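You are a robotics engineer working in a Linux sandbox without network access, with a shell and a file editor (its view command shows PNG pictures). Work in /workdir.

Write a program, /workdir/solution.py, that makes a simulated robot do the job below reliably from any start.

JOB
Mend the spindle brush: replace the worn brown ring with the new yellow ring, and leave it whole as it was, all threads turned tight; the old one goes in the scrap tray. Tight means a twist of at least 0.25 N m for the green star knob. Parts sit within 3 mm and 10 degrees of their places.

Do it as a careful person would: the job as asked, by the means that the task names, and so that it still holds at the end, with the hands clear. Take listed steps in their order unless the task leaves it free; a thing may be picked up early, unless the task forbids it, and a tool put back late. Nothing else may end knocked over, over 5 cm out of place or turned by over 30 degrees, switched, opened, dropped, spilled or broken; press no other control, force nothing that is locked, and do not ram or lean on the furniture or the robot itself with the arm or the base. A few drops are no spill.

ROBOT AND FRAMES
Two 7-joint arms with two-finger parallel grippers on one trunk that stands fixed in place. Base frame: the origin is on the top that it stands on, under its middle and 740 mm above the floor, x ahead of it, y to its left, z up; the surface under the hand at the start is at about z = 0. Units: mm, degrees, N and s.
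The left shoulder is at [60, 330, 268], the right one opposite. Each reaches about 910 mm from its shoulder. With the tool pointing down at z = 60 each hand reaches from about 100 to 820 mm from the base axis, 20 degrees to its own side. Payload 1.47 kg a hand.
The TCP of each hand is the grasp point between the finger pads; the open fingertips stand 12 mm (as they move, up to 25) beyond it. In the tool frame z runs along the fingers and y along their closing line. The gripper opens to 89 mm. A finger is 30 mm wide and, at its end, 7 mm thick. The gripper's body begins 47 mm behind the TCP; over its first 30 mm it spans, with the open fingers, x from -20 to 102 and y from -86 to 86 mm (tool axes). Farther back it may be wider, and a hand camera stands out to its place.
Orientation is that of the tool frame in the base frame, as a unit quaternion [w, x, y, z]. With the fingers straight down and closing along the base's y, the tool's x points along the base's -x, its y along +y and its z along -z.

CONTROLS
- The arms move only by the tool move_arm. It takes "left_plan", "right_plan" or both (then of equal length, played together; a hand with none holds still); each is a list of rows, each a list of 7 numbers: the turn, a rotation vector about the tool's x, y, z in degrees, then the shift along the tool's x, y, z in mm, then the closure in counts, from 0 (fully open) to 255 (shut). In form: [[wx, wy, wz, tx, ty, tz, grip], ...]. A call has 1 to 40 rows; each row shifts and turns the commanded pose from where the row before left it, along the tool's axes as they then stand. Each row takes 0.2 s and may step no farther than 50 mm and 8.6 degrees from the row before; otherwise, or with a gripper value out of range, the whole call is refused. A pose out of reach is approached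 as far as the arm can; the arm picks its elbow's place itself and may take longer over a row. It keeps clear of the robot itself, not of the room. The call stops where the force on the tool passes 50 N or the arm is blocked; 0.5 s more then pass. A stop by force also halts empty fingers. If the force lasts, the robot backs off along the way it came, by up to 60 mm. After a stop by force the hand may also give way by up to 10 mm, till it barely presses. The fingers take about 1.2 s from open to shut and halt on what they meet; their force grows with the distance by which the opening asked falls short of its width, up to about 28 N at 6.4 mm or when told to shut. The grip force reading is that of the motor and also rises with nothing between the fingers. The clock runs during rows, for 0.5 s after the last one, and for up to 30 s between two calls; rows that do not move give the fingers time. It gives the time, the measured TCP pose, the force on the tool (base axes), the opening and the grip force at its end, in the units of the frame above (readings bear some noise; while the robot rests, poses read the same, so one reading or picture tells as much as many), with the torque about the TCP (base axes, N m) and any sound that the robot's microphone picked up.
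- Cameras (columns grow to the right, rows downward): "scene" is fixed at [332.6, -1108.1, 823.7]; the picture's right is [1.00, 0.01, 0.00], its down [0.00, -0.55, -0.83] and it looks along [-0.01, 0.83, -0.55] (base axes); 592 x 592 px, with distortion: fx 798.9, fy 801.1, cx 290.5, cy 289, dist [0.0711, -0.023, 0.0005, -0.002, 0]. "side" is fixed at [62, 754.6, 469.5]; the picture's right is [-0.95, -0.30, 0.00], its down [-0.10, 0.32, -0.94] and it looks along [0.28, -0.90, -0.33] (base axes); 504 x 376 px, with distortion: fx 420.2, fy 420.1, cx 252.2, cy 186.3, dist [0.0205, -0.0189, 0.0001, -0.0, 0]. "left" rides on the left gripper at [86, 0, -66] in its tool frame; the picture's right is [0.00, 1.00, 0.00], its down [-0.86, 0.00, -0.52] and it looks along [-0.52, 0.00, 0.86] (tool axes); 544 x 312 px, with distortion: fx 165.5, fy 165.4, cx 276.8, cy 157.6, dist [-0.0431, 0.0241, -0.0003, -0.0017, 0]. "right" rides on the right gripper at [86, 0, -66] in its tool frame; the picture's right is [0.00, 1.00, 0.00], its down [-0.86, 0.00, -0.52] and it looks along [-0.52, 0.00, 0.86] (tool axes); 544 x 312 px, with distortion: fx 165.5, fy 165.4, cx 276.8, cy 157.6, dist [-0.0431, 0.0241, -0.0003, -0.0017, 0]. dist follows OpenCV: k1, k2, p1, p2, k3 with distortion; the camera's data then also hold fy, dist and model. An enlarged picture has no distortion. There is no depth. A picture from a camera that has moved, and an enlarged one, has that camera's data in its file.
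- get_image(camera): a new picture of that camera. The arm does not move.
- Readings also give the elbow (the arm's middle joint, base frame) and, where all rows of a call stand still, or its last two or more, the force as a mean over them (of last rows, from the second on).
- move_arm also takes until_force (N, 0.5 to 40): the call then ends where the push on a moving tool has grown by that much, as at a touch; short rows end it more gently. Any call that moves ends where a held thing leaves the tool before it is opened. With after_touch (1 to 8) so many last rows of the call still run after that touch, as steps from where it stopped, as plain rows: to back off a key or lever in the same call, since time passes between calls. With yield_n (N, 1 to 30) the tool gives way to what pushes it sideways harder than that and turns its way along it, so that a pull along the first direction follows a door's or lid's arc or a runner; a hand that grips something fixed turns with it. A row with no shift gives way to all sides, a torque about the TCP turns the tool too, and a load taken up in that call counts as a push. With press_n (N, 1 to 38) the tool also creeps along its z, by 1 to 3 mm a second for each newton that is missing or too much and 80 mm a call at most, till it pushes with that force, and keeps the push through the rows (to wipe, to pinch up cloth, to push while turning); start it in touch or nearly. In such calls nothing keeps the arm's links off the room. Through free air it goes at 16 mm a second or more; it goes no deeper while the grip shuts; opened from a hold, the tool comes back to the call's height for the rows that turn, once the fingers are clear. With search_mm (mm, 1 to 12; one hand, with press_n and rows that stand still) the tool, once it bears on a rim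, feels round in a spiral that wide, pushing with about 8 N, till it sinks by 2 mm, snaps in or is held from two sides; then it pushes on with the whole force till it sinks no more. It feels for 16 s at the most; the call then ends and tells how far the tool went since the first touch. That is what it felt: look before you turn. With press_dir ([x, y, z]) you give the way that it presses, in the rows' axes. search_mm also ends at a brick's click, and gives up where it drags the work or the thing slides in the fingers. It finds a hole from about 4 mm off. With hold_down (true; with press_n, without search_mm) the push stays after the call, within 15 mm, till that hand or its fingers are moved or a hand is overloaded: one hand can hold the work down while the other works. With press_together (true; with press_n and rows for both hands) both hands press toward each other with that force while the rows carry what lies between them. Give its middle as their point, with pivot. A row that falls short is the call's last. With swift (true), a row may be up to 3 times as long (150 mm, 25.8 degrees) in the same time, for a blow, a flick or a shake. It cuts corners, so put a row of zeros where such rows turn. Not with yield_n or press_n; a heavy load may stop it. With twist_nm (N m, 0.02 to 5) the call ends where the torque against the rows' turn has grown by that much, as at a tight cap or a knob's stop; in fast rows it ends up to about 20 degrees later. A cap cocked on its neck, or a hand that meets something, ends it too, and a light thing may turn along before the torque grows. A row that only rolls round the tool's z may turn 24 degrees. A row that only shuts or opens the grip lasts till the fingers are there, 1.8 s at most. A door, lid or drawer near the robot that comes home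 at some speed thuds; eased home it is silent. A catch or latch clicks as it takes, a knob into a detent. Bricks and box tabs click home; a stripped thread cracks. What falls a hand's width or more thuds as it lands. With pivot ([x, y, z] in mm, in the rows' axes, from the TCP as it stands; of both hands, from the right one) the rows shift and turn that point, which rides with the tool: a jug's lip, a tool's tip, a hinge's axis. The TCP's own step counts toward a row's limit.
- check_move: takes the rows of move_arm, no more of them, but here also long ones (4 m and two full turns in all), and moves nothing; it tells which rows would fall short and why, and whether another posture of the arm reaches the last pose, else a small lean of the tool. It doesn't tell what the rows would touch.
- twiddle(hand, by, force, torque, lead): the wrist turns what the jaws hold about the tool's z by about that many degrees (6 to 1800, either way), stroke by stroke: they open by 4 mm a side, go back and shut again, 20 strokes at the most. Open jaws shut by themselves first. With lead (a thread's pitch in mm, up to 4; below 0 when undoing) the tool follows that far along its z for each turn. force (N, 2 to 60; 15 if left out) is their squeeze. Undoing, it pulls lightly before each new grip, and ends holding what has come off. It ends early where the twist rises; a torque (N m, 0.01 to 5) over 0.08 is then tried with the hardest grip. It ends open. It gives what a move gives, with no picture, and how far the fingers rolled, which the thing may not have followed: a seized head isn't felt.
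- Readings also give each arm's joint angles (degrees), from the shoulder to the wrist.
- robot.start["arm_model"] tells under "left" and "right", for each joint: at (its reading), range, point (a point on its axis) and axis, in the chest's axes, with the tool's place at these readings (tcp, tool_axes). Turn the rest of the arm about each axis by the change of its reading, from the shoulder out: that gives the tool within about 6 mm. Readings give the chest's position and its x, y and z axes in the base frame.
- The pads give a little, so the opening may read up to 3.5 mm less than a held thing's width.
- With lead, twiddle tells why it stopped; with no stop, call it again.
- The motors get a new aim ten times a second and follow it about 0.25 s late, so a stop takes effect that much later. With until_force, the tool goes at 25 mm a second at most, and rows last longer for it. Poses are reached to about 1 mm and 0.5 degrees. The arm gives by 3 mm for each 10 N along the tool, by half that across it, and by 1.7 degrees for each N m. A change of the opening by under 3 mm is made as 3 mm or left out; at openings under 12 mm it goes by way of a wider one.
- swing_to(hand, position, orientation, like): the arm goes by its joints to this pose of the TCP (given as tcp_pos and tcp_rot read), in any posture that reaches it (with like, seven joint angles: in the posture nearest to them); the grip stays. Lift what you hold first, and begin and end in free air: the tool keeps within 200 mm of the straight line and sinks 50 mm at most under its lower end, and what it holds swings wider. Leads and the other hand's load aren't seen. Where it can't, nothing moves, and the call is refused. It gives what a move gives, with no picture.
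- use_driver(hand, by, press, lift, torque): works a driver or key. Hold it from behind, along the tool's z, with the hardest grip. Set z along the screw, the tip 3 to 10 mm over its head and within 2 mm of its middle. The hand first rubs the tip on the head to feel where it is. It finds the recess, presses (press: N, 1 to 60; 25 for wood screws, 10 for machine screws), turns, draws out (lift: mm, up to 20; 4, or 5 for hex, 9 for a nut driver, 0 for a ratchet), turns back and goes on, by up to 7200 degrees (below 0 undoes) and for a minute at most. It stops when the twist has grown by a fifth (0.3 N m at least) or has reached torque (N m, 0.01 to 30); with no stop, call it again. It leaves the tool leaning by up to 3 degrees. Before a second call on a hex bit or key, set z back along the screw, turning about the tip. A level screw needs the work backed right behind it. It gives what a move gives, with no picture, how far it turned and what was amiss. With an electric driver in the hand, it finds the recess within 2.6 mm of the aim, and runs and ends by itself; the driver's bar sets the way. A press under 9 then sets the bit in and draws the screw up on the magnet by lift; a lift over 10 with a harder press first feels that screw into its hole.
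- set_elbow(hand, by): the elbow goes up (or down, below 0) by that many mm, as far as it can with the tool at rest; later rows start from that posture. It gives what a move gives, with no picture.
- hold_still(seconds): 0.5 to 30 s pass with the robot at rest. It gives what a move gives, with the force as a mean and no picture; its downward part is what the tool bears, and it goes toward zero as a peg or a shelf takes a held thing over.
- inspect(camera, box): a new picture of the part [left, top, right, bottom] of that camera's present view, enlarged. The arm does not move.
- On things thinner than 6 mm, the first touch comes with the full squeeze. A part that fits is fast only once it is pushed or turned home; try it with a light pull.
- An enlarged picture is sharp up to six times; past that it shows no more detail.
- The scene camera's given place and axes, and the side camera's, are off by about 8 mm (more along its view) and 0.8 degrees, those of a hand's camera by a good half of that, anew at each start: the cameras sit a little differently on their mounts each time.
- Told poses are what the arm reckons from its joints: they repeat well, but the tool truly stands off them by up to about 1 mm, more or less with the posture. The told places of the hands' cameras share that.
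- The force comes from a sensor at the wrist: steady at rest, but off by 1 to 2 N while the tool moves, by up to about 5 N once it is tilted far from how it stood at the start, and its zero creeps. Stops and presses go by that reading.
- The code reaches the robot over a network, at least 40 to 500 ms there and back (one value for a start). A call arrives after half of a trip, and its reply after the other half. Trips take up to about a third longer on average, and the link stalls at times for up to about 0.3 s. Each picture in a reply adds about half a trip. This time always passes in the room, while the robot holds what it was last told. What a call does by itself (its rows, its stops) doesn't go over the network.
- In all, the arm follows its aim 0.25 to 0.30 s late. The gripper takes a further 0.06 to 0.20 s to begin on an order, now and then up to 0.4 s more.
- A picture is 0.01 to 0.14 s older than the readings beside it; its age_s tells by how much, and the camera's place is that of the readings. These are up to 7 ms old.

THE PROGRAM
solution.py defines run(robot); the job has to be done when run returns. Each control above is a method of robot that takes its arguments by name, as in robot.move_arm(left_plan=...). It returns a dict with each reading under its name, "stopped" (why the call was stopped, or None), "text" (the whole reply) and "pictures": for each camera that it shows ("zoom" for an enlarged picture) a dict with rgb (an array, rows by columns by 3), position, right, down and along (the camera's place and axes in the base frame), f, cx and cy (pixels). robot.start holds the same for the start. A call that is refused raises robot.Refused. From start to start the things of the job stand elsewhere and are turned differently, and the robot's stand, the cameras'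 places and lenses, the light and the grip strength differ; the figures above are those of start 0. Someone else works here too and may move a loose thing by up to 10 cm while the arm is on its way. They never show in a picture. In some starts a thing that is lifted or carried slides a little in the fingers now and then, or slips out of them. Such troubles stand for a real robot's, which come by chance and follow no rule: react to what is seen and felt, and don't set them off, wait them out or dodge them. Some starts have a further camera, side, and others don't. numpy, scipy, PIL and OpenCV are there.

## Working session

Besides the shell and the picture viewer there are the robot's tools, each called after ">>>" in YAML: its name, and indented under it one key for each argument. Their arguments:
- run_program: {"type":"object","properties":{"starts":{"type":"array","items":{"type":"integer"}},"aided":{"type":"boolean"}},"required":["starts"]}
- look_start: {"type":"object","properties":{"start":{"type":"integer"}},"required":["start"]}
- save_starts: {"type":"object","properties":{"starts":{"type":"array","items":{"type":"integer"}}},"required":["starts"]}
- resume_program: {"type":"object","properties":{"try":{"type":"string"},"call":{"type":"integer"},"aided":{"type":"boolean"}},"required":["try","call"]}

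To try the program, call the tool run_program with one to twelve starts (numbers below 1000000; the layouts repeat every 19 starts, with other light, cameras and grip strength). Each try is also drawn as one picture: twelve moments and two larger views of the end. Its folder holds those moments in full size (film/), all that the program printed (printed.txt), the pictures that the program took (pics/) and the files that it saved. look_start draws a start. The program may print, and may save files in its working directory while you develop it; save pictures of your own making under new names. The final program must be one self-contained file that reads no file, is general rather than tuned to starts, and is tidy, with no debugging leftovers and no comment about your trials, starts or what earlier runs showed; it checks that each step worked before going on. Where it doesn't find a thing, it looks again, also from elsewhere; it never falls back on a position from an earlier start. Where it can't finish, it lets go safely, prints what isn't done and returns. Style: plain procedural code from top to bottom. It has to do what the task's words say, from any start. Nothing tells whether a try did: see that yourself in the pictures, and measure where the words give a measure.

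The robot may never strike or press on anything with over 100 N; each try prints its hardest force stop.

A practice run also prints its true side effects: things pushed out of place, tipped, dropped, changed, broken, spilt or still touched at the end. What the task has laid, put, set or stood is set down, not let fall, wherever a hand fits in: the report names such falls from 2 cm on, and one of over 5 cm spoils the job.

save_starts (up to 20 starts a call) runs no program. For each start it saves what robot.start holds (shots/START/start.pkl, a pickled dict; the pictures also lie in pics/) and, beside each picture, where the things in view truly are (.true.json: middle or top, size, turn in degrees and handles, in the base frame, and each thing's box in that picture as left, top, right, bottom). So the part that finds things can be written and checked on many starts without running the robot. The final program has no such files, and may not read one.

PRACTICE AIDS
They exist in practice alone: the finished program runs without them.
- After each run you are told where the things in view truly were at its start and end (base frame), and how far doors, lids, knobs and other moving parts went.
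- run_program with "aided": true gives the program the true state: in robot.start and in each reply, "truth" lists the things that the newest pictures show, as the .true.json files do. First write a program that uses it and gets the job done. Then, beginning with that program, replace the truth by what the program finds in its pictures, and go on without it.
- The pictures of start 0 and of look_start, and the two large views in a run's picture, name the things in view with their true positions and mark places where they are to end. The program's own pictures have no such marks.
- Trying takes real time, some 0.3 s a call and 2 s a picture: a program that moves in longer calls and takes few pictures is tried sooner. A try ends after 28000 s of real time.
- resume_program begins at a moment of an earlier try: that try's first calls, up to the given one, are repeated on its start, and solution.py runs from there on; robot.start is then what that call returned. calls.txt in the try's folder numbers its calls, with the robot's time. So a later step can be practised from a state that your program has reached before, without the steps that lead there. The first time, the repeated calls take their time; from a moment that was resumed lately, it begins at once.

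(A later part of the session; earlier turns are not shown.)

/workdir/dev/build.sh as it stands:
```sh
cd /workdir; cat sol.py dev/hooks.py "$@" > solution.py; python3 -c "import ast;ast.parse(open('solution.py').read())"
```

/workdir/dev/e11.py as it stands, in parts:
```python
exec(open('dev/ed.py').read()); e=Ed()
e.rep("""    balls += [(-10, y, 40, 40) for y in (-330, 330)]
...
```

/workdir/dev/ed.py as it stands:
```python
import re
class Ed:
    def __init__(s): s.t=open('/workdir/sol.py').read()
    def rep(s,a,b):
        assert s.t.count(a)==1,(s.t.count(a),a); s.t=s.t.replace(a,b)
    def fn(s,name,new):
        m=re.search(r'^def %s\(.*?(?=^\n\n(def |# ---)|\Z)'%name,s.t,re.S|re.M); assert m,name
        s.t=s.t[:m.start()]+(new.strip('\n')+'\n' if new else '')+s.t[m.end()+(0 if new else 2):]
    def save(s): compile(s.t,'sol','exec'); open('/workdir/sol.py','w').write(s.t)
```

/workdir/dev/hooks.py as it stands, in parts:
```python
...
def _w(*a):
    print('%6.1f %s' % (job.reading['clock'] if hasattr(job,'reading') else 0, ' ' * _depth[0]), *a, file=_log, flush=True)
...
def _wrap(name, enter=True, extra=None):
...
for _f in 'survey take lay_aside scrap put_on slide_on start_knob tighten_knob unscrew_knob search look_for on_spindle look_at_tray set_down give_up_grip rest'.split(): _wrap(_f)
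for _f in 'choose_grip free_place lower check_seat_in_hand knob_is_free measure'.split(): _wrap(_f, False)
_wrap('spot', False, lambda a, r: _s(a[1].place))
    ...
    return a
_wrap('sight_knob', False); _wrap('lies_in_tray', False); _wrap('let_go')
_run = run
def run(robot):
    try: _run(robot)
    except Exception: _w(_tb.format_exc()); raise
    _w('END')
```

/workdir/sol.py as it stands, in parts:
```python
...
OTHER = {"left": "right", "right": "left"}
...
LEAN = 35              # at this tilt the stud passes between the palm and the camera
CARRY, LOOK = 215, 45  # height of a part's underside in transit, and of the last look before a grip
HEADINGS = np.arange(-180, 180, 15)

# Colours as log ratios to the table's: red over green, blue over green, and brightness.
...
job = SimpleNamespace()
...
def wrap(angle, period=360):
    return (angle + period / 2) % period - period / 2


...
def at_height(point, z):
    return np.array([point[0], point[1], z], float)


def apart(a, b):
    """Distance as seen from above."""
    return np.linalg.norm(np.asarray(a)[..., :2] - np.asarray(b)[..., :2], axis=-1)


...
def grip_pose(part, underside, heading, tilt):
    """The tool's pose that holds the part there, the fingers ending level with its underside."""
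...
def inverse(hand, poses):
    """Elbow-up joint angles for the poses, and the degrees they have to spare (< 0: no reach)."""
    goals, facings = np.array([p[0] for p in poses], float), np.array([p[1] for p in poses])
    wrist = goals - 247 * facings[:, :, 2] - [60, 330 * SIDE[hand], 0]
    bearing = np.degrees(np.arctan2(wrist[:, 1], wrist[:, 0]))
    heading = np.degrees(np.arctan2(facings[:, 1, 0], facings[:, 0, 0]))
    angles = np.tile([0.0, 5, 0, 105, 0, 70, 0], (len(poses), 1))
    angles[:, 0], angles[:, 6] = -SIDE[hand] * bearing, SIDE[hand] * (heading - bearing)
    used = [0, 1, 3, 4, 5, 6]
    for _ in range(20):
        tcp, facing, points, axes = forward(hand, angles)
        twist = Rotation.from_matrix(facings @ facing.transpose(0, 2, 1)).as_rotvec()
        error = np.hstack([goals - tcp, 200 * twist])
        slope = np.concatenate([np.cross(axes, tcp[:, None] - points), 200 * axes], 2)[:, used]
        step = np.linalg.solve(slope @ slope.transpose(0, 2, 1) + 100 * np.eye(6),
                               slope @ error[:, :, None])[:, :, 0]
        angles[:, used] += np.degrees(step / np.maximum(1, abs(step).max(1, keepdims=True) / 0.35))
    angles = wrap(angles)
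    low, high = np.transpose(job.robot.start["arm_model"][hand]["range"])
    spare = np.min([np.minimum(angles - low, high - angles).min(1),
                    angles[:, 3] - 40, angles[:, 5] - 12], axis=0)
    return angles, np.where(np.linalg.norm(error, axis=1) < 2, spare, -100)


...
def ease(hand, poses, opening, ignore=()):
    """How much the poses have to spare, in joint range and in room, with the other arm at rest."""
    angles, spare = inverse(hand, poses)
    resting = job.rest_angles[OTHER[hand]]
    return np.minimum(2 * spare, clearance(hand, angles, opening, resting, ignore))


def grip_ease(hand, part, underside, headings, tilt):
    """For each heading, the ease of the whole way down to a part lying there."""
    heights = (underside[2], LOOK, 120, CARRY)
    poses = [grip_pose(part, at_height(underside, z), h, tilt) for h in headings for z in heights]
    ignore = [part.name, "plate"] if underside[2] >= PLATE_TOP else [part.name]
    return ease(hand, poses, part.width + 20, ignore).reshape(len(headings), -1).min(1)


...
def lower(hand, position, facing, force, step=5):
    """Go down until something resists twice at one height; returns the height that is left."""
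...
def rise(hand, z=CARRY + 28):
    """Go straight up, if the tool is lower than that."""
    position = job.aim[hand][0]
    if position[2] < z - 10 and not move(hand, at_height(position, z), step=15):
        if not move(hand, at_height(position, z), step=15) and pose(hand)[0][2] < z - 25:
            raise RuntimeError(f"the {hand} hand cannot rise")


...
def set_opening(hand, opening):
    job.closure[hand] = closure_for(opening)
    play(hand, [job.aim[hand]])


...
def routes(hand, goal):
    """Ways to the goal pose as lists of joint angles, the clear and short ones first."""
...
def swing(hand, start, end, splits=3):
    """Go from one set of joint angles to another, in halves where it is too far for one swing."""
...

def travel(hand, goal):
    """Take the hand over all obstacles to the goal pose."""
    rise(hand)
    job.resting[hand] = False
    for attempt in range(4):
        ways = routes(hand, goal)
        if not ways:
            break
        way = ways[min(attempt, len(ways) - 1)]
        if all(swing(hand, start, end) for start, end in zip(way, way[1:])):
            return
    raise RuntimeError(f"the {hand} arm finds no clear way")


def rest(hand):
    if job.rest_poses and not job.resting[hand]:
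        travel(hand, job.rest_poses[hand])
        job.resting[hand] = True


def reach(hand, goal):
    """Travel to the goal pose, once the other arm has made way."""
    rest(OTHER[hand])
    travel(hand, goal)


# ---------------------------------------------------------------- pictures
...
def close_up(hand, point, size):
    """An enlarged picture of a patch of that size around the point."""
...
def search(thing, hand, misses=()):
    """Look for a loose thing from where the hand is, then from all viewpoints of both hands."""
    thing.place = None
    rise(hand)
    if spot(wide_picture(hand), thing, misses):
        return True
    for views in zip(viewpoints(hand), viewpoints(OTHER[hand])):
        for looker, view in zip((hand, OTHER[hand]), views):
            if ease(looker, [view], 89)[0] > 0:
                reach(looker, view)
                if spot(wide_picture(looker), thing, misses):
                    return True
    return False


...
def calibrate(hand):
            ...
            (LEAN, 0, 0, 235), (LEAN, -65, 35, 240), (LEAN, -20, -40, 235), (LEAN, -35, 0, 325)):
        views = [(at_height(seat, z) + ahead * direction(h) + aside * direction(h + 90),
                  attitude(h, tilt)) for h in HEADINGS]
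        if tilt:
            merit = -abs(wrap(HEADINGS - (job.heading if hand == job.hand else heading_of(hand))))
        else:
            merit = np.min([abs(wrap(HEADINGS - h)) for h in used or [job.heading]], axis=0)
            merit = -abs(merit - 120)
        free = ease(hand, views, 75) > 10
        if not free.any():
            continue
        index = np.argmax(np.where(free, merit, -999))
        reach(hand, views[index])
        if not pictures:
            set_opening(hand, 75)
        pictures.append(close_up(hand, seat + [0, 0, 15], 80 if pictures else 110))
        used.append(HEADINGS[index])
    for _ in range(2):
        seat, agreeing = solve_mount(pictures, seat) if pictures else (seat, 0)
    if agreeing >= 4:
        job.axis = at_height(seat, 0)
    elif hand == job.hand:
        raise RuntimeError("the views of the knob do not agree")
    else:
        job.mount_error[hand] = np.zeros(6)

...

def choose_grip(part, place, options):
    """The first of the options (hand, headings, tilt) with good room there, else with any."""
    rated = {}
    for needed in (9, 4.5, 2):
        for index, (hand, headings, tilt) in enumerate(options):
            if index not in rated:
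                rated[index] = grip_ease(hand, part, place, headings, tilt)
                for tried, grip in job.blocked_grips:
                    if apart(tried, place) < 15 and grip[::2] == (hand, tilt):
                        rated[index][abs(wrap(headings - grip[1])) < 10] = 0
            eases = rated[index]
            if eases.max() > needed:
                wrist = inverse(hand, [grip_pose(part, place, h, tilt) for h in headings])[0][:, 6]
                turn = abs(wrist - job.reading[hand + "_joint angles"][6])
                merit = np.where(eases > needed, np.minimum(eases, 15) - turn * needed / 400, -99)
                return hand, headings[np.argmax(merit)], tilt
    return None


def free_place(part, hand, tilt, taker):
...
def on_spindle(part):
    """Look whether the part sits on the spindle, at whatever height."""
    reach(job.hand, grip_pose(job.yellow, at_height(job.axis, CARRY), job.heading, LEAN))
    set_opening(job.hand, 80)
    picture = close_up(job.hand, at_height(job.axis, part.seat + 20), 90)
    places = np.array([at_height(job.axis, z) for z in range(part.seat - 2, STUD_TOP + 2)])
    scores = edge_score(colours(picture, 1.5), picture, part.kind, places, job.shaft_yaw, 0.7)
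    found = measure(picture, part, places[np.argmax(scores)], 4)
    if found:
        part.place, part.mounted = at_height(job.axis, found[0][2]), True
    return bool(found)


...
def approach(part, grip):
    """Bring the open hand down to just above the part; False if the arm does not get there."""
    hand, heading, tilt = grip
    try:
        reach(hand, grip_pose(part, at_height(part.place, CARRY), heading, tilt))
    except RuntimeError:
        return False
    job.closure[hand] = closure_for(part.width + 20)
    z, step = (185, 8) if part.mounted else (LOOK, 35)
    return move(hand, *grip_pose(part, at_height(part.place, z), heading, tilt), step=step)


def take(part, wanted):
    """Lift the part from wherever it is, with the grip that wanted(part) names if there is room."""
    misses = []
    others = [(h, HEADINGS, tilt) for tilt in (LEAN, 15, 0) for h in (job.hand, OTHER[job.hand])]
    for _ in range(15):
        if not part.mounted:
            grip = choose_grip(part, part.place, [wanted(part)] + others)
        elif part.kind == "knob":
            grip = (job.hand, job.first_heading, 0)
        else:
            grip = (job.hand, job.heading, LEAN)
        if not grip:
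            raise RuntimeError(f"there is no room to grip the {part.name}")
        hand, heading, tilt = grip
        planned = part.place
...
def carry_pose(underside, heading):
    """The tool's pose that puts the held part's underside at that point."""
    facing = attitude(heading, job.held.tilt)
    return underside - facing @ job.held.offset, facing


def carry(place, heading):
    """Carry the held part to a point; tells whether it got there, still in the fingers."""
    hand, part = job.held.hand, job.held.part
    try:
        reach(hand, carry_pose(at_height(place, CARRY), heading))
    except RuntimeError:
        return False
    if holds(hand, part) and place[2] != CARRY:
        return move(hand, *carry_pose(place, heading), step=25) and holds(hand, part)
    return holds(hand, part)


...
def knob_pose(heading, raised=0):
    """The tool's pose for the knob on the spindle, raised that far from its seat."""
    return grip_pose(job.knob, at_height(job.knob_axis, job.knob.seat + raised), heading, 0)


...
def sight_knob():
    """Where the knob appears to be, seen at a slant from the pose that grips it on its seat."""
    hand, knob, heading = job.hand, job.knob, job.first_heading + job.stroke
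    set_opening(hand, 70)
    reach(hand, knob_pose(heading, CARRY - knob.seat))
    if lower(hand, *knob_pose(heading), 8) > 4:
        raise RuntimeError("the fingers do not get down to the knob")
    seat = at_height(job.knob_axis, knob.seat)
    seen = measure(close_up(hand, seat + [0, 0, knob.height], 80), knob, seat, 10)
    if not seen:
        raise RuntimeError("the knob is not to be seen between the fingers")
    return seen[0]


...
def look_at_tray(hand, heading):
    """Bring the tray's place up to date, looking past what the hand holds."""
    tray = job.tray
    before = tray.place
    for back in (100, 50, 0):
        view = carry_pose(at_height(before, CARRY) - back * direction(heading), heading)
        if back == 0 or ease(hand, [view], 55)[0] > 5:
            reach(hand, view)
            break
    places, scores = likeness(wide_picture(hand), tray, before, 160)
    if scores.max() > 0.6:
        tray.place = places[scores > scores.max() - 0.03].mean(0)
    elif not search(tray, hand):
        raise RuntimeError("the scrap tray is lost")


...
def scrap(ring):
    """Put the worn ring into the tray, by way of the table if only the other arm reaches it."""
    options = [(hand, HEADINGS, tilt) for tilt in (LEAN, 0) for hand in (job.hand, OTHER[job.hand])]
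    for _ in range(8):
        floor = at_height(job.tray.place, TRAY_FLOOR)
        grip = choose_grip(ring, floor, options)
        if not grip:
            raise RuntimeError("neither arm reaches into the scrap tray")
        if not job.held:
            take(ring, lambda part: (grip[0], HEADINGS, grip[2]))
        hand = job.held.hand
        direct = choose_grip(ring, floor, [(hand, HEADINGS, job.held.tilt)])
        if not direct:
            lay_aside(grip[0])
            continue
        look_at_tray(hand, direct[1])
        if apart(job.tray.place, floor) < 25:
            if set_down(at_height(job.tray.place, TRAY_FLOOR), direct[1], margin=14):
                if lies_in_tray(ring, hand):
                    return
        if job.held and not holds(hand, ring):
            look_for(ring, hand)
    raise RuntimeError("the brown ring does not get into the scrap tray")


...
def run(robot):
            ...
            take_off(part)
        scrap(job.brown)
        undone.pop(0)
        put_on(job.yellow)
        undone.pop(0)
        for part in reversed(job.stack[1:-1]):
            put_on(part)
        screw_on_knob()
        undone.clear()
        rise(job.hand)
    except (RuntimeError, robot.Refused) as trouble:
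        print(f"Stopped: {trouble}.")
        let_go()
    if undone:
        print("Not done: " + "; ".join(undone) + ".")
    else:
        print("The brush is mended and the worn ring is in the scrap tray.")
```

```bash
cd /workdir && cat > dev/e12.py <<'EOF'
exec(open('dev/ed.py').read()); e=Ed()
e.fn('choose_grip','''
def choose_grip(part, place, options):
    """Of the options (hand, headings, tilt), the first if it has room there, else a roomy one."""
    best, grip, enough = 2, None, 4.5
    for hand, headings, tilt in options:
        eases = np.minimum(grip_ease(hand, part, place, headings, tilt), 15)
        for tried, blocked in job.blocked_grips:
            if apart(tried, place) < 15 and blocked[::2] == (hand, tilt):
                eases[abs(wrap(headings - blocked[1])) < 10] = 0
        if eases.max() > best:
            wrist = inverse(hand, [grip_pose(part, place, h, tilt) for h in headings])[0][:, 6]
            turn = abs(wrist - job.reading[hand + "_joint angles"][6])
            merit = (eases - 2) * (1 - turn / 600)
            best, grip = eases.max(), (hand, headings[np.argmax(merit)], tilt)
        if best > enough:
            break
        enough = 12
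    return grip
''')
e.fn('travel','''
def travel(hand, goal):
    """Take the hand over all obstacles to the goal pose; tells whether it got there."""
    rise(hand)
    job.resting[hand] = False
    for choice in (0, 1, 3):
        for way in routes(hand, goal)[choice:choice + 1]:
            if all(swing(hand, start, end) for start, end in zip(way, way[1:])):
                return True
    return False
''')
e.fn('rest','''
def rest(hand):
    if job.rest_poses and not job.resting[hand]:
        job.resting[hand] = travel(hand, job.rest_poses[hand])
''')
e.fn('reach','''
def reach(hand, goal):
    """Travel to the goal pose, once the other arm has made way; tells whether it got there."""
    rest(OTHER[hand])
    return travel(hand, goal)
''')
e.rep("""            if ease(looker, [view], 89)[0] > 0:
                reach(looker, view)
                if spot""","""            if ease(looker, [view], 89)[0] > 0 and reach(looker, view):
                if spot""")
e.rep("""        free = ease(hand, views, 75) > 10
        if not free.any():
            continue
        index = np.argmax(np.where(free, merit, -999))
        reach(hand, views[index])
        if not pictures:
            set_opening(hand, 75)
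        pictures.append(close_up(hand, seat + [0, 0, 15], 80 if pictures else 110))
        used.append(HEADINGS[index])
""","""        free = ease(hand, views, 75) > 12
        for index in [i for i in np.argsort(-merit, kind="stable") if free[i]][:5:2]:
            if reach(hand, views[index]):
                if not pictures:
                    set_opening(hand, 75)
                pictures.append(close_up(hand, seat + [0, 0, 15], 80 if pictures else 110))
                used.append(HEADINGS[index])
                break
""")
e.rep("""    reach(job.hand, grip_pose(job.yellow, at_height(job.axis, CARRY), job.heading, LEAN))
    set_opening""","""    if not reach(job.hand, grip_pose(job.yellow, at_height(job.axis, CARRY), job.heading, LEAN)):
        return False
    set_opening""")
e.rep("""    try:
        reach(hand, grip_pose(part, at_height(part.place, CARRY), heading, tilt))
    except RuntimeError:
        return False
""","""    if not reach(hand, grip_pose(part, at_height(part.place, CARRY), heading, tilt)):
        return False
""")
e.rep("""    try:
        reach(hand, carry_pose(at_height(place, CARRY), heading))
    except RuntimeError:
        return False
""","""    if not reach(hand, carry_pose(at_height(place, CARRY), heading)):
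        return False
""")
e.rep("""    reach(hand, knob_pose(heading, CARRY - knob.seat))
    if lower(hand, *knob_pose(heading), 8) > 4:
""","""    above = reach(hand, knob_pose(heading, CARRY - knob.seat))
    if not above or lower(hand, *knob_pose(heading), 8) > 4:
""")
e.rep("""        if back == 0 or ease(hand, [view], 55)[0] > 5:
            reach(hand, view)
            break
""","""        if (back == 0 or ease(hand, [view], 55)[0] > 5) and reach(hand, view):
            break
""")
e.rep("""    others = [(h, HEADINGS, tilt) for tilt in (LEAN, 15, 0) for h in (job.hand, OTHER[job.hand])]
    for _ in range(15):
        if not part.mounted:
            grip = choose_grip(part, part.place, [wanted(part)] + others)""","""    for _ in range(20):
        if not part.mounted:
            grip = choose_grip(part, part.place, [wanted(part)] + all_grips())""")
e.rep('''def choose_grip(part''','''def all_grips():
    return [(hand, HEADINGS, tilt) for tilt in TILTS for hand in (job.hand, OTHER[job.hand])]


def choose_grip(part''')
e.rep("""    options = [(hand, HEADINGS, tilt) for tilt in (LEAN, 0) for hand in (job.hand, OTHER[job.hand])]
    for _ in range(8):""","""    for _ in range(8):""")
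e.rep("grip = choose_grip(ring, floor, options)","grip = choose_grip(ring, floor, all_grips())")
e.rep("HEADINGS = np.arange(-180, 180, 15)\n","HEADINGS, TILTS = np.arange(-180, 180, 15), (LEAN, 50, 15, 62, 0)\n")
e.rep("        undone.clear()\n        rise(job.hand)\n","        undone.clear()\n        rest(job.hand)\n")
e.save()
t=open('dev/hooks.py').read()
t=t.replace("_wrap('let_go')","""_wrap('let_go')
_travel = travel
def travel(hand, goal):
    r = _travel(hand, goal)
    if not r: _w('! travel', hand, goal[0])
    return r""")
open('dev/hooks.py','w').write(t)
EOF
python3 dev/e12.py && sh dev/build.sh && timeout 550 python3 dev/off1.py
```

```text
0 [ 225. -118.] [2. 2.] [1. 0.] [250. 174.] right 150 -105 315 315 Y [None, 120] T [-120, -165] 1.7
1 [ 222. -124.] [-1. -4.] [-1. -6.] [253. 160.] left -180 135 315 315 Y [-135, -150] T [-120, -165] 1.7
2 [ 222. -127.] [-1. -7.] [ -3. -12.] [250. 154.] left -150 135 315 315 Y [None, None] T [-120, -165] 1.7
3 [222. 131.] [-1.  1.] [2. 6.] [253. 412.] left 60 150 315 315 Y [-180, 150] T [-60, 120] 1.9
4 [177. 131.] [4. 1.] [1. 4.] [200. 416.] left -165 150 315 90 Y [150, 150] T [-60, 135] 1.9
5 [225. 182.] [2. 2.] [0. 4.] [253. 468.] left -150 165 315 105 Y [150, 150] T [-45, None] 1.6
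6 [222. 176.] [-1. -4.] [-1. -6.] [246. 462.] left -150 165 315 105 Y [-180, -180] T [-45, None] 1.6
7 [213. 182.] [-1.  0.] [4. 2.] [435. 360.] left 75 165 315 30 Y [120, None] T [-105, 105] 1.6
8 [ 222. -124.] [-1. -4.] [-4. -6.] [242. 160.] left -150 135 315 315 Y [-135, 120] T [-120, -165] 1.6
9 [171. 230.] [-2.  0.] [ 4. -2.] [204. 514.] left -165 -90 105 -15 Y [-150, -150] T [-30, None] 1.6
10 [222.  29.] [-1. -1.] [ 1. -4.] [242. 308.] left -150 135 315 315 Y [165, 150] T [-90, 165] 1.6
11 [219.  71.] [-4. -9.] [-4. -8.] [250. 364.] right 150 -90 315 315 Y [165, -180] T [-75, 135] 1.6
12 [225.  74.] [ 2. -6.] [ -1. -10.] [253. 356.] left 45 150 315 315 Y [-105, 90] T [-75, 135] 1.6
13 [285. 251.] [ 0. -1.] [11. -1.] [519. 416.] left 90 -180 315 210 Y [-165, -150] T [-120, None] 1.6
14 [228. 179.] [ 5. -1.] [12. -2.] [256. 462.] left -150 165 315 105 Y [30, 150] T [-45, None] 1.6
15 [174. 173.] [ 1. -7.] [ 2. -8.] [204. 458.] left 60 150 315 -15 Y [150, 150] T [-45, None] 1.7
16 [222.  77.] [-1. -3.] [-2. -5.] [246. 367.] left 45 150 315 315 Y [-135, 120] T [-75, 135] 1.9
17 [225.  29.] [ 2. -1.] [-2. -2.] [250. 318.] left -150 135 315 315 Y [150, 135] T [-90, 150] 1.7
18 [222. 128.] [-1. -2.] [-2. -4.] [246. 412.] left 60 150 315 315 Y [-180, 165] T [-60, 120] 1.9
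```

```bash
cd /workdir && wc -l sol.py && sed -n 1,420p sol.py
```

```text
1263 sol.py
"""Mend the spindle brush: put the yellow ring in the place of the worn brown one.

Lengths are in mm, angles in degrees and forces in N, all in the base frame. A hand's attitude is
a heading (the side on which its camera stands) and a tilt of the fingers toward that heading.
"""
from contextlib import suppress
from types import SimpleNamespace

import cv2
import numpy as np
from scipy.optimize import least_squares
from scipy.spatial.transform import Rotation

SIDE = {"left": 1, "right": -1}
OTHER = {"left": "right", "right": "left"}

# What comes off the spindle, from the top down: name, kind and height of the underside.
STACK = [("knob", "knob", 154), ("flange", "flange", 144), ("upper white ring", "white", 128),
         ("upper spacer", "spacer", 118), ("lower white ring", "white", 102),
         ("lower spacer", "spacer", 92), ("brown ring", "brown", 76)]
# For each kind: diameter, height and the radius at which its coloured face begins.
SIZES = {"knob": (40, 20, 5), "flange": (40, 10, 10), "spacer": (28, 10, 9), "white": (55, 16, 15),
         "brown": (55, 16, 15), "yellow": (55, 16, 15), "tray": (130, 30, 0)}
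RINGS = ("white", "brown", "yellow")
STUD_TOP, PLATE_TOP, TRAY_FLOOR = 168, 12, 4
PITCH, THREAD = 1.25, 7  # the thread's pitch, and the knob's way down on it
TIGHT = 0.4            # N m given to the knob; the job asks for 0.25 at least
LEAN = 35              # at this tilt the stud passes between the palm and the camera
CARRY, LOOK = 215, 45  # height of a part's underside in transit, and of the last look before a grip
HEADINGS, TILTS = np.arange(-180, 180, 15), (LEAN, 50, 15, 62, 0)

# Colours as log ratios to the table's: red over green, blue over green, and brightness.
COLOURS = [("table", 0, 0, 0), ("pale", 0.11, -0.11, 0.2), ("grey", 0.1, -0.07, -0.9),
           ("plate", 0, -0.14, -0.7), ("knob", -0.48, -0.51, -0.7), ("knob", -0.2, -0.32, -0.3),
           ("spacer", 1.1, 0, -0.5), ("spacer", 0.55, -0.02, -0.3), ("brown", 0.3, -0.38, -0.6),
           ("yellow", 0.29, -0.85, -0.3), ("tray", 0.76, -0.6, -0.5)]
COLOUR_OF = {"white": "pale", "flange": "pale"}

# Edges seen from above: radius of the corners, their angles in one quadrant, depth below the top.
ROUND = range(0, 90, 15)
HUB = [(14.5, (20, 45, 70), 0), (10.4, (45,), 0), (8.9, (45,), 1)]
EDGES = {"knob": [(19, ROUND, 2), (4.3, ROUND, 0)],
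         "flange": [(20.1, ROUND, 0), (9.85, ROUND, 0), (8.75, ROUND, 1)],
         "spacer": [(14.05, ROUND, 0), (9.85, ROUND, 0), (8.75, ROUND, 1)],
         "white": HUB, "brown": HUB, "yellow": HUB}

# The map of the table top: a grid of points at z = 0.
CELL = 8
GRID = np.stack(np.meshgrid(np.arange(-320, 880, CELL), np.arange(-800, 880, CELL), [0.0],
                            indexing="ij"), -1)[:, :, 0]

job = SimpleNamespace()


# ---------------------------------------------------------------- geometry

def wrap(angle, period=360):
    return (angle + period / 2) % period - period / 2


def direction(heading):
    return np.array([np.cos(np.radians(heading)), np.sin(np.radians(heading)), 0.0])


def attitude(heading, tilt):
    """The tool's axes, as columns."""
    cos, sin = np.cos(np.radians(tilt)), np.sin(np.radians(tilt))
    x = cos * direction(heading) + [0, 0, sin]
    z = sin * direction(heading) - [0, 0, cos]
    return np.column_stack([x, np.cross(z, x), z])


def at_height(point, z):
    return np.array([point[0], point[1], z], float)


def apart(a, b):
    """Distance as seen from above."""
    return np.linalg.norm(np.asarray(a)[..., :2] - np.asarray(b)[..., :2], axis=-1)


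def fingertip(opening):
    """How far the fingertips stand beyond the TCP; the fingers swing on 55 mm links."""
    return np.sqrt(55 ** 2 - (opening / 2 - 9) ** 2) - 30


def grip_pose(part, underside, heading, tilt):
    """The tool's pose that holds the part there, the fingers ending level with its underside."""
    cos, sin = np.cos(np.radians(tilt)), np.sin(np.radians(tilt))
    tip = fingertip(part.width)
    up = 15 * sin + tip * cos + (3 if part.kind == "knob" else 0.5)
    back = (tip - 4 - 16 * cos) * sin
    return underside + [0, 0, up] - back * direction(heading), attitude(heading, tilt)


# ---------------------------------------------------------------- the arms' model

def forward(hand, angles):
    """For rows of joint angles: the TCP, the tool's axes, and a point and axis of each joint."""
    model = job.robot.start["arm_model"][hand]
    turn = np.tile(np.eye(3), (len(angles), 1, 1))
    shift = np.tile(job.robot.start["chest position"], (len(angles), 1))
    points, axes = [], []
    for joint in range(7):
        axis = np.array(model["axis"][joint]) / np.linalg.norm(model["axis"][joint])
        points.append(turn @ model["point"][joint] + shift)
        axes.append(turn @ axis)
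        change = np.radians(angles[:, joint] - model["at"][joint])
        turn = turn @ Rotation.from_rotvec(change[:, None] * axis).as_matrix()
        shift = points[-1] - turn @ model["point"][joint]
    return (turn @ model["tcp"] + shift, turn @ np.transpose(model["tool_axes"]),
            np.stack(points, 1), np.stack(axes, 1))


def inverse(hand, poses):
    """Elbow-up joint angles for the poses, and the degrees they have to spare (< 0: no reach)."""
    goals, facings = np.array([p[0] for p in poses], float), np.array([p[1] for p in poses])
    wrist = goals - 247 * facings[:, :, 2] - [60, 330 * SIDE[hand], 0]
    bearing = np.degrees(np.arctan2(wrist[:, 1], wrist[:, 0]))
    heading = np.degrees(np.arctan2(facings[:, 1, 0], facings[:, 0, 0]))
    angles = np.tile([0.0, 5, 0, 105, 0, 70, 0], (len(poses), 1))
    angles[:, 0], angles[:, 6] = -SIDE[hand] * bearing, SIDE[hand] * (heading - bearing)
    used = [0, 1, 3, 4, 5, 6]
    for _ in range(20):
        tcp, facing, points, axes = forward(hand, angles)
        twist = Rotation.from_matrix(facings @ facing.transpose(0, 2, 1)).as_rotvec()
        error = np.hstack([goals - tcp, 200 * twist])
        slope = np.concatenate([np.cross(axes, tcp[:, None] - points), 200 * axes], 2)[:, used]
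        step = np.linalg.solve(slope @ slope.transpose(0, 2, 1) + 100 * np.eye(6),
                               slope @ error[:, :, None])[:, :, 0]
        angles[:, used] += np.degrees(step / np.maximum(1, abs(step).max(1, keepdims=True) / 0.35))
    angles = wrap(angles)
    low, high = np.transpose(job.robot.start["arm_model"][hand]["range"])
    spare = np.min([np.minimum(angles - low, high - angles).min(1),
                    angles[:, 3] - 40, angles[:, 5] - 12], axis=0)
    return angles, np.where(np.linalg.norm(error, axis=1) < 2, spare, -100)


def arm_balls(hand, angles, opening):
    """Balls that cover the arm: the centres for each row of angles, and the radii.

    The first 7 cover shoulder and upper arm, the next 7 elbow and forearm, the rest the hand.
    """
    tcp, facing, points, axes = forward(hand, angles)
    shoulder, elbow, wrist = points[:, 1], points[:, 3], points[:, 5]
    upper, fore = (points[:, 2] - shoulder) / 293, SIDE[hand] * axes[:, 4]
    inward, outward = -SIDE[hand] * axes[:, 1], SIDE[hand] * axes[:, 3]
    links = [(shoulder + up * upper + out * inward, radius) for up, out, radius in (
        (20, 5, 56), (5, 85, 43), (50, 88, 40), (105, 52, 60), (160, 0, 48), (210, 0, 46),
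        (255, 20, 48))]
    links += [(elbow + out * outward, 52) for out in (0, 65)]
    links += [(wrist + back * fore + out * outward, 48)
              for back, out in ((290, 60), (235, 20), (180, 0), (120, 0), (60, 0))]
    links += [(wrist + out * axes[:, 5], 44) for out in (-22, 22)]
    y, tip = opening / 2, fingertip(opening)
    tool = [(0, 0, -150, 42), (0, 0, -195, 46), (0, 0, -250, 44), (-35, 0, -102, 35),
            (86, 0, -66, 22), (90, 0, -88, 20), (55, 0, -100, 12)]
    for s in (-1, 1):
        tool += [(9, s * (y + 4), tip - 8, 10), (-9, s * (y + 4), tip - 8, 10),
                 (0, s * (y + 4), tip - 34, 16), (0, s * (y + 28), tip - 74, 21),
                 (0, s * 24, -72, 30), (0, s * 18, -110, 40)]
    links += [(tcp + facing @ ball[:3], ball[3]) for ball in tool]
    return np.stack([link[0] for link in links], 1), np.array([link[1] for link in links], float)


def trunk_balls():
    """Balls that cover the two arms' columns and the mast between them."""
    balls = [(60, y, z, 60) for y in (-330, 330) for z in range(20, 240, 35)]
    balls += [(-10, y, 40, 34) for y in (-330, 330)]
    balls += [(0, 0, z, 42) for z in (0, 30)] + [(x, 0, 92, 22) for x in range(-90, 50, 26)]
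    balls += [(-min(130, 0.29 * (z - 105)), 0, z, 16) for z in range(130, 800, 25)]
    return np.array(balls, float)[:, :3], np.array(balls, float)[:, 3]


def lumps(ignore):
    """What stands on the table, as upright rings: centre, mid radius, half thickness and top."""
    found = [((60, y), 0, 68, 15) for y in (-330, 330)]
    if job.axis is not None and "spindle" not in ignore:
        found.append((job.axis, 0, 28, 176))
    if job.axis is not None and "plate" not in ignore:
        found.append((job.axis, 0, 62, PLATE_TOP))
    for thing in job.things:
        if thing.place is not None and not thing.mounted and thing.name not in ignore:
            shape = (76, 16) if thing.kind == "tray" else (0, thing.width / 2)
            found.append((thing.place, *shape, thing.place[2] + thing.height))
    return found


def room_at(points):
    """Distance from the leaflet and the table's edges, seen from above (< 0: beyond them)."""
    index = np.round((points[..., :2] - GRID[0, 0, :2]) / CELL).astype(int)
    index = np.clip(index, 0, np.array(job.room.shape) - 1)
    return job.room[index[..., 0], index[..., 1]]


def clearance(hand, angles, opening, other_angles, ignore=(), load=0):
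    """For each row of joint angles, the least gap between the arm (with its load) and all else."""
    centres, radii = arm_balls(hand, angles, opening)
    if load:
        tcp, facing = forward(hand, angles)[:2]
        centres = np.concatenate([centres, (tcp + 14 * facing[:, :, 2])[:, None]], 1)
        radii = np.append(radii, load)
    own = np.linalg.norm(centres[:, 14:, None] - centres[:, None, :7], axis=3)
    gaps = [(own - radii[14:, None] - radii[:7]).min((1, 2))]
    centres, radii = centres[:, 7:], radii[7:]
    other, other_radii = arm_balls(OTHER[hand], np.array([other_angles], float), 89)
    for fixed, fixed_radii in (trunk_balls(), (other[0], other_radii)):
        between = np.linalg.norm(centres[:, :, None] - fixed, axis=3)
        gaps.append((between - radii[:, None] - fixed_radii).min((1, 2)))
    # The robot keeps about 9 mm clear of itself unasked, so a little less is still worth a try.
    gaps = [np.maximum(gap - 9, 2.2 + 0.2 * gap) for gap in gaps]
    z = centres[:, :, 2]
    for centre, middle, half, top in lumps(ignore):
        beside = abs(apart(centres, centre) - middle) - half
        gaps.append((np.hypot(np.maximum(beside, 0), np.maximum(z - top, 0)) - radii).min(1))
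    # The leaflet, and whatever is off the table, counts as a steep bank 275 mm high.
    gaps.append((np.maximum(0.32 * z + 0.95 * room_at(centres), z - 275) - radii).min(1))
    return np.min(gaps, axis=0)


def ease(hand, poses, opening, ignore=()):
    """How much the poses have to spare, in joint range and in room, with the other arm at rest."""
    angles, spare = inverse(hand, poses)
    resting = job.rest_angles[OTHER[hand]]
    return np.minimum(2 * spare, clearance(hand, angles, opening, resting, ignore))


def grip_ease(hand, part, underside, headings, tilt):
    """For each heading, the ease of the whole way down to a part lying there."""
    heights = (underside[2], LOOK, 120, CARRY)
    poses = [grip_pose(part, at_height(underside, z), h, tilt) for h in headings for z in heights]
    ignore = [part.name, "plate"] if underside[2] >= PLATE_TOP else [part.name]
    return ease(hand, poses, part.width + 20, ignore).reshape(len(headings), -1).min(1)


# ---------------------------------------------------------------- moving

def command(name, **arguments):
    reply = getattr(job.robot, name)(**arguments)
    if "left_tcp_pos" in reply:
        job.reading = reply
    return reply


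def pose(hand):
    w, x, y, z = job.reading[hand + "_tcp_rot"]
    return np.array(job.reading[hand + "_tcp_pos"]), Rotation.from_quat([x, y, z, w]).as_matrix()


def heading_of(hand):
    facing = job.aim[hand][1]
    return np.degrees(np.arctan2(facing[1, 0], facing[0, 0]))


def play(hand, poses, **stops):
    """Lead the tool through the poses, a row for each; tells whether it got to the last one."""
    position, facing = job.aim[hand]
    plan = []
    for next_position, next_facing in poses:
        # Rows count in tenths, so each one makes up for the rounding of those before it.
        turn = Rotation.from_matrix(facing.T @ next_facing).as_rotvec(degrees=True).round(1)
        shift = (facing.T @ (next_position - position)).round(1)
        plan.append([*turn.tolist(), *shift.tolist(), job.closure[hand]])
        position = position + facing @ shift
        facing = facing @ Rotation.from_rotvec(turn, degrees=True).as_matrix()
    stopped = command("move_arm", **{hand + "_plan": plan}, **stops)["stopped"]
    reached = pose(hand)
    arrived = (not stopped and np.linalg.norm(reached[0] - position) < 5
               and Rotation.from_matrix(reached[1].T @ facing).magnitude() < np.radians(4))
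    job.aim[hand] = (position, facing) if arrived else reached
    return arrived


def move(hand, position, facing=None, step=35, **stops):
    """Move the tool along a straight line; tells whether it got there."""
    start, axes = job.aim[hand]
    turn = np.zeros(3) if facing is None else Rotation.from_matrix(axes.T @ facing).as_rotvec()
    count = max(np.linalg.norm(position - start) / step, np.degrees(np.linalg.norm(turn)) / 8)
    shares = np.linspace(0, 1, int(np.clip(np.ceil(count), 1, 40)) + 1)[1:]
    return play(hand, [(start + share * (position - start),
                        axes @ Rotation.from_rotvec(share * turn).as_matrix())
                       for share in shares], **stops)


def roll(hand, angle, step=23, lead=0, **stops):
    """Roll the tool about its own z; with the fingers down, > 0 is clockwise from above.

    With lead, the tool advances that far for each full turn, as on a thread.
    """
    start, axes = job.aim[hand]
    turns = np.linspace(0, angle, int(abs(angle) / step) + 2)[1:]
    return play(hand, [(start + lead * turn / 360 * axes[:, 2],
                        axes @ Rotation.from_euler("z", turn, degrees=True).as_matrix())
                       for turn in turns], **stops)


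def lower(hand, position, facing, force, step=5):
    """Go down until something resists twice at one height; returns the height that is left."""
    for _ in range(5):
        before = pose(hand)[0][2]
        if move(hand, position, facing, step, until_force=force) or before - pose(hand)[0][2] < 2:
            break
    return pose(hand)[0][2] - position[2]


def rise(hand, z=CARRY + 28):
    """Go straight up, if the tool is lower than that."""
    position = job.aim[hand][0]
    if position[2] < z - 10 and not move(hand, at_height(position, z), step=15):
        if not move(hand, at_height(position, z), step=15) and pose(hand)[0][2] < z - 25:
            raise RuntimeError(f"the {hand} hand cannot rise")


def closure_for(opening):
    return int(np.clip((89 - opening) / 0.35, 0, 255)) if opening else 255


def set_opening(hand, opening):
    job.closure[hand] = closure_for(opening)
    play(hand, [job.aim[hand]])


def holds(hand, part):
    return abs(job.reading[hand + "_width"] - part.width) < (4 if part.kind == "knob" else 2.5)


def routes(hand, goal):
    """Ways to the goal pose as lists of joint angles, the clear and short ones first."""
    now, end = np.array(job.reading[hand + "_joint angles"]), inverse(hand, [goal])[0][0]
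    ways = [[now, end]]
    for z in (320, 400, 480):
        lifted = [(at_height(p, max(z, p[2])), facing) for p, facing in (pose(hand), goal)]
        angles, spare = inverse(hand, lifted)
        ways.append([now, *angles[spare > 0], end])
    if job.rest_angles:
        ways += [[*way[:2], job.rest_angles[hand], *way[-2:]] for way in ways[1:]]
    other = job.reading[OTHER[hand] + "_joint angles"]
    opening, load = job.reading[hand + "_width"], 30 * (job.held is not None)
    gaps = []
    for way in ways:
        path = np.vstack([np.linspace(a, b, 25) for a, b in zip(way, way[1:])])
        gap = clearance(hand, path, opening, other, load=load)
        gaps.append(min(0, gap.min() - min(15, gap[0] - 3, gap[-1] - 3)))
    return [ways[i] for i in np.argsort(-np.array(gaps), kind="stable") if gaps[i] > -15]


def swing(hand, start, end, splits=3):
    """Go from one set of joint angles to another, in halves where it is too far for one swing."""
    if abs(end - start).max() < 0.3:
        return True
    if abs(end - start)[:6].max() < 70:
        tcp, facing = forward(hand, end[None])[:2]
        x, y, z, w = Rotation.from_matrix(facing[0]).as_quat().tolist()
        with suppress(job.robot.Refused):
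            reply = command("swing_to", hand=hand, position=tcp[0].tolist(),
                            orientation=[w, x, y, z], like=end.tolist())
            job.aim[hand] = pose(hand)
            return not reply["stopped"]
    middle = (start + end) / 2
    return (splits > 0 and swing(hand, start, middle, splits - 1)
            and swing(hand, middle, end, splits - 1))


def travel(hand, goal):
    """Take the hand over all obstacles to the goal pose; tells whether it got there."""
    rise(hand)
    job.resting[hand] = False
    for choice in (0, 1, 3):
        for way in routes(hand, goal)[choice:choice + 1]:
            if all(swing(hand, start, end) for start, end in zip(way, way[1:])):
                return True
    return False


def rest(hand):
    if job.rest_poses and not job.resting[hand]:
        job.resting[hand] = travel(hand, job.rest_poses[hand])


def reach(hand, goal):
    """Travel to the goal pose, once the other arm has made way; tells whether it got there."""
    rest(OTHER[hand])
    return travel(hand, goal)


# ---------------------------------------------------------------- pictures

def camera_axes(data):
    return np.column_stack([data["right"], data["down"], data["along"]])


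def new_picture(hand, data):
    return SimpleNamespace(hand=hand, rgb=data["rgb"], position=np.array(data["position"]),
                           axes=camera_axes(data), lens=data)


def true_camera(picture, error=None):
    """The camera's place and axes, corrected for how it really sits on its mount."""
    error = job.mount_error[picture.hand] if error is None else error
    return (picture.position + picture.axes @ error[:3],
            picture.axes @ Rotation.from_rotvec(np.radians(error[3:6])).as_matrix())


def project(picture, points, error=None):
    position, axes = true_camera(picture, error)
    seen = (points - position) @ axes
    x, y = np.moveaxis(seen[..., :2] / np.maximum(seen[..., 2:], 1), -1, 0)
    lens = picture.lens
    if "dist" in lens:
        k1, k2, p1, p2 = lens["dist"][:4]
        r = x * x + y * y
        gain = 1 + k1 * r + k2 * r * r
        x, y = (x * gain + 2 * p1 * x * y + p2 * (r + 2 * x * x),
                y * gain + 2 * p2 * x * y + p1 * (r + 2 * y * y))
    return np.stack([lens["cx"] + lens["f"] * x, lens["cy"] + lens.get("fy", lens["f"]) * y], -1)


def wide_picture(hand):
    return new_picture(hand, command("get_image", camera=hand)["pictures"][hand])
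```

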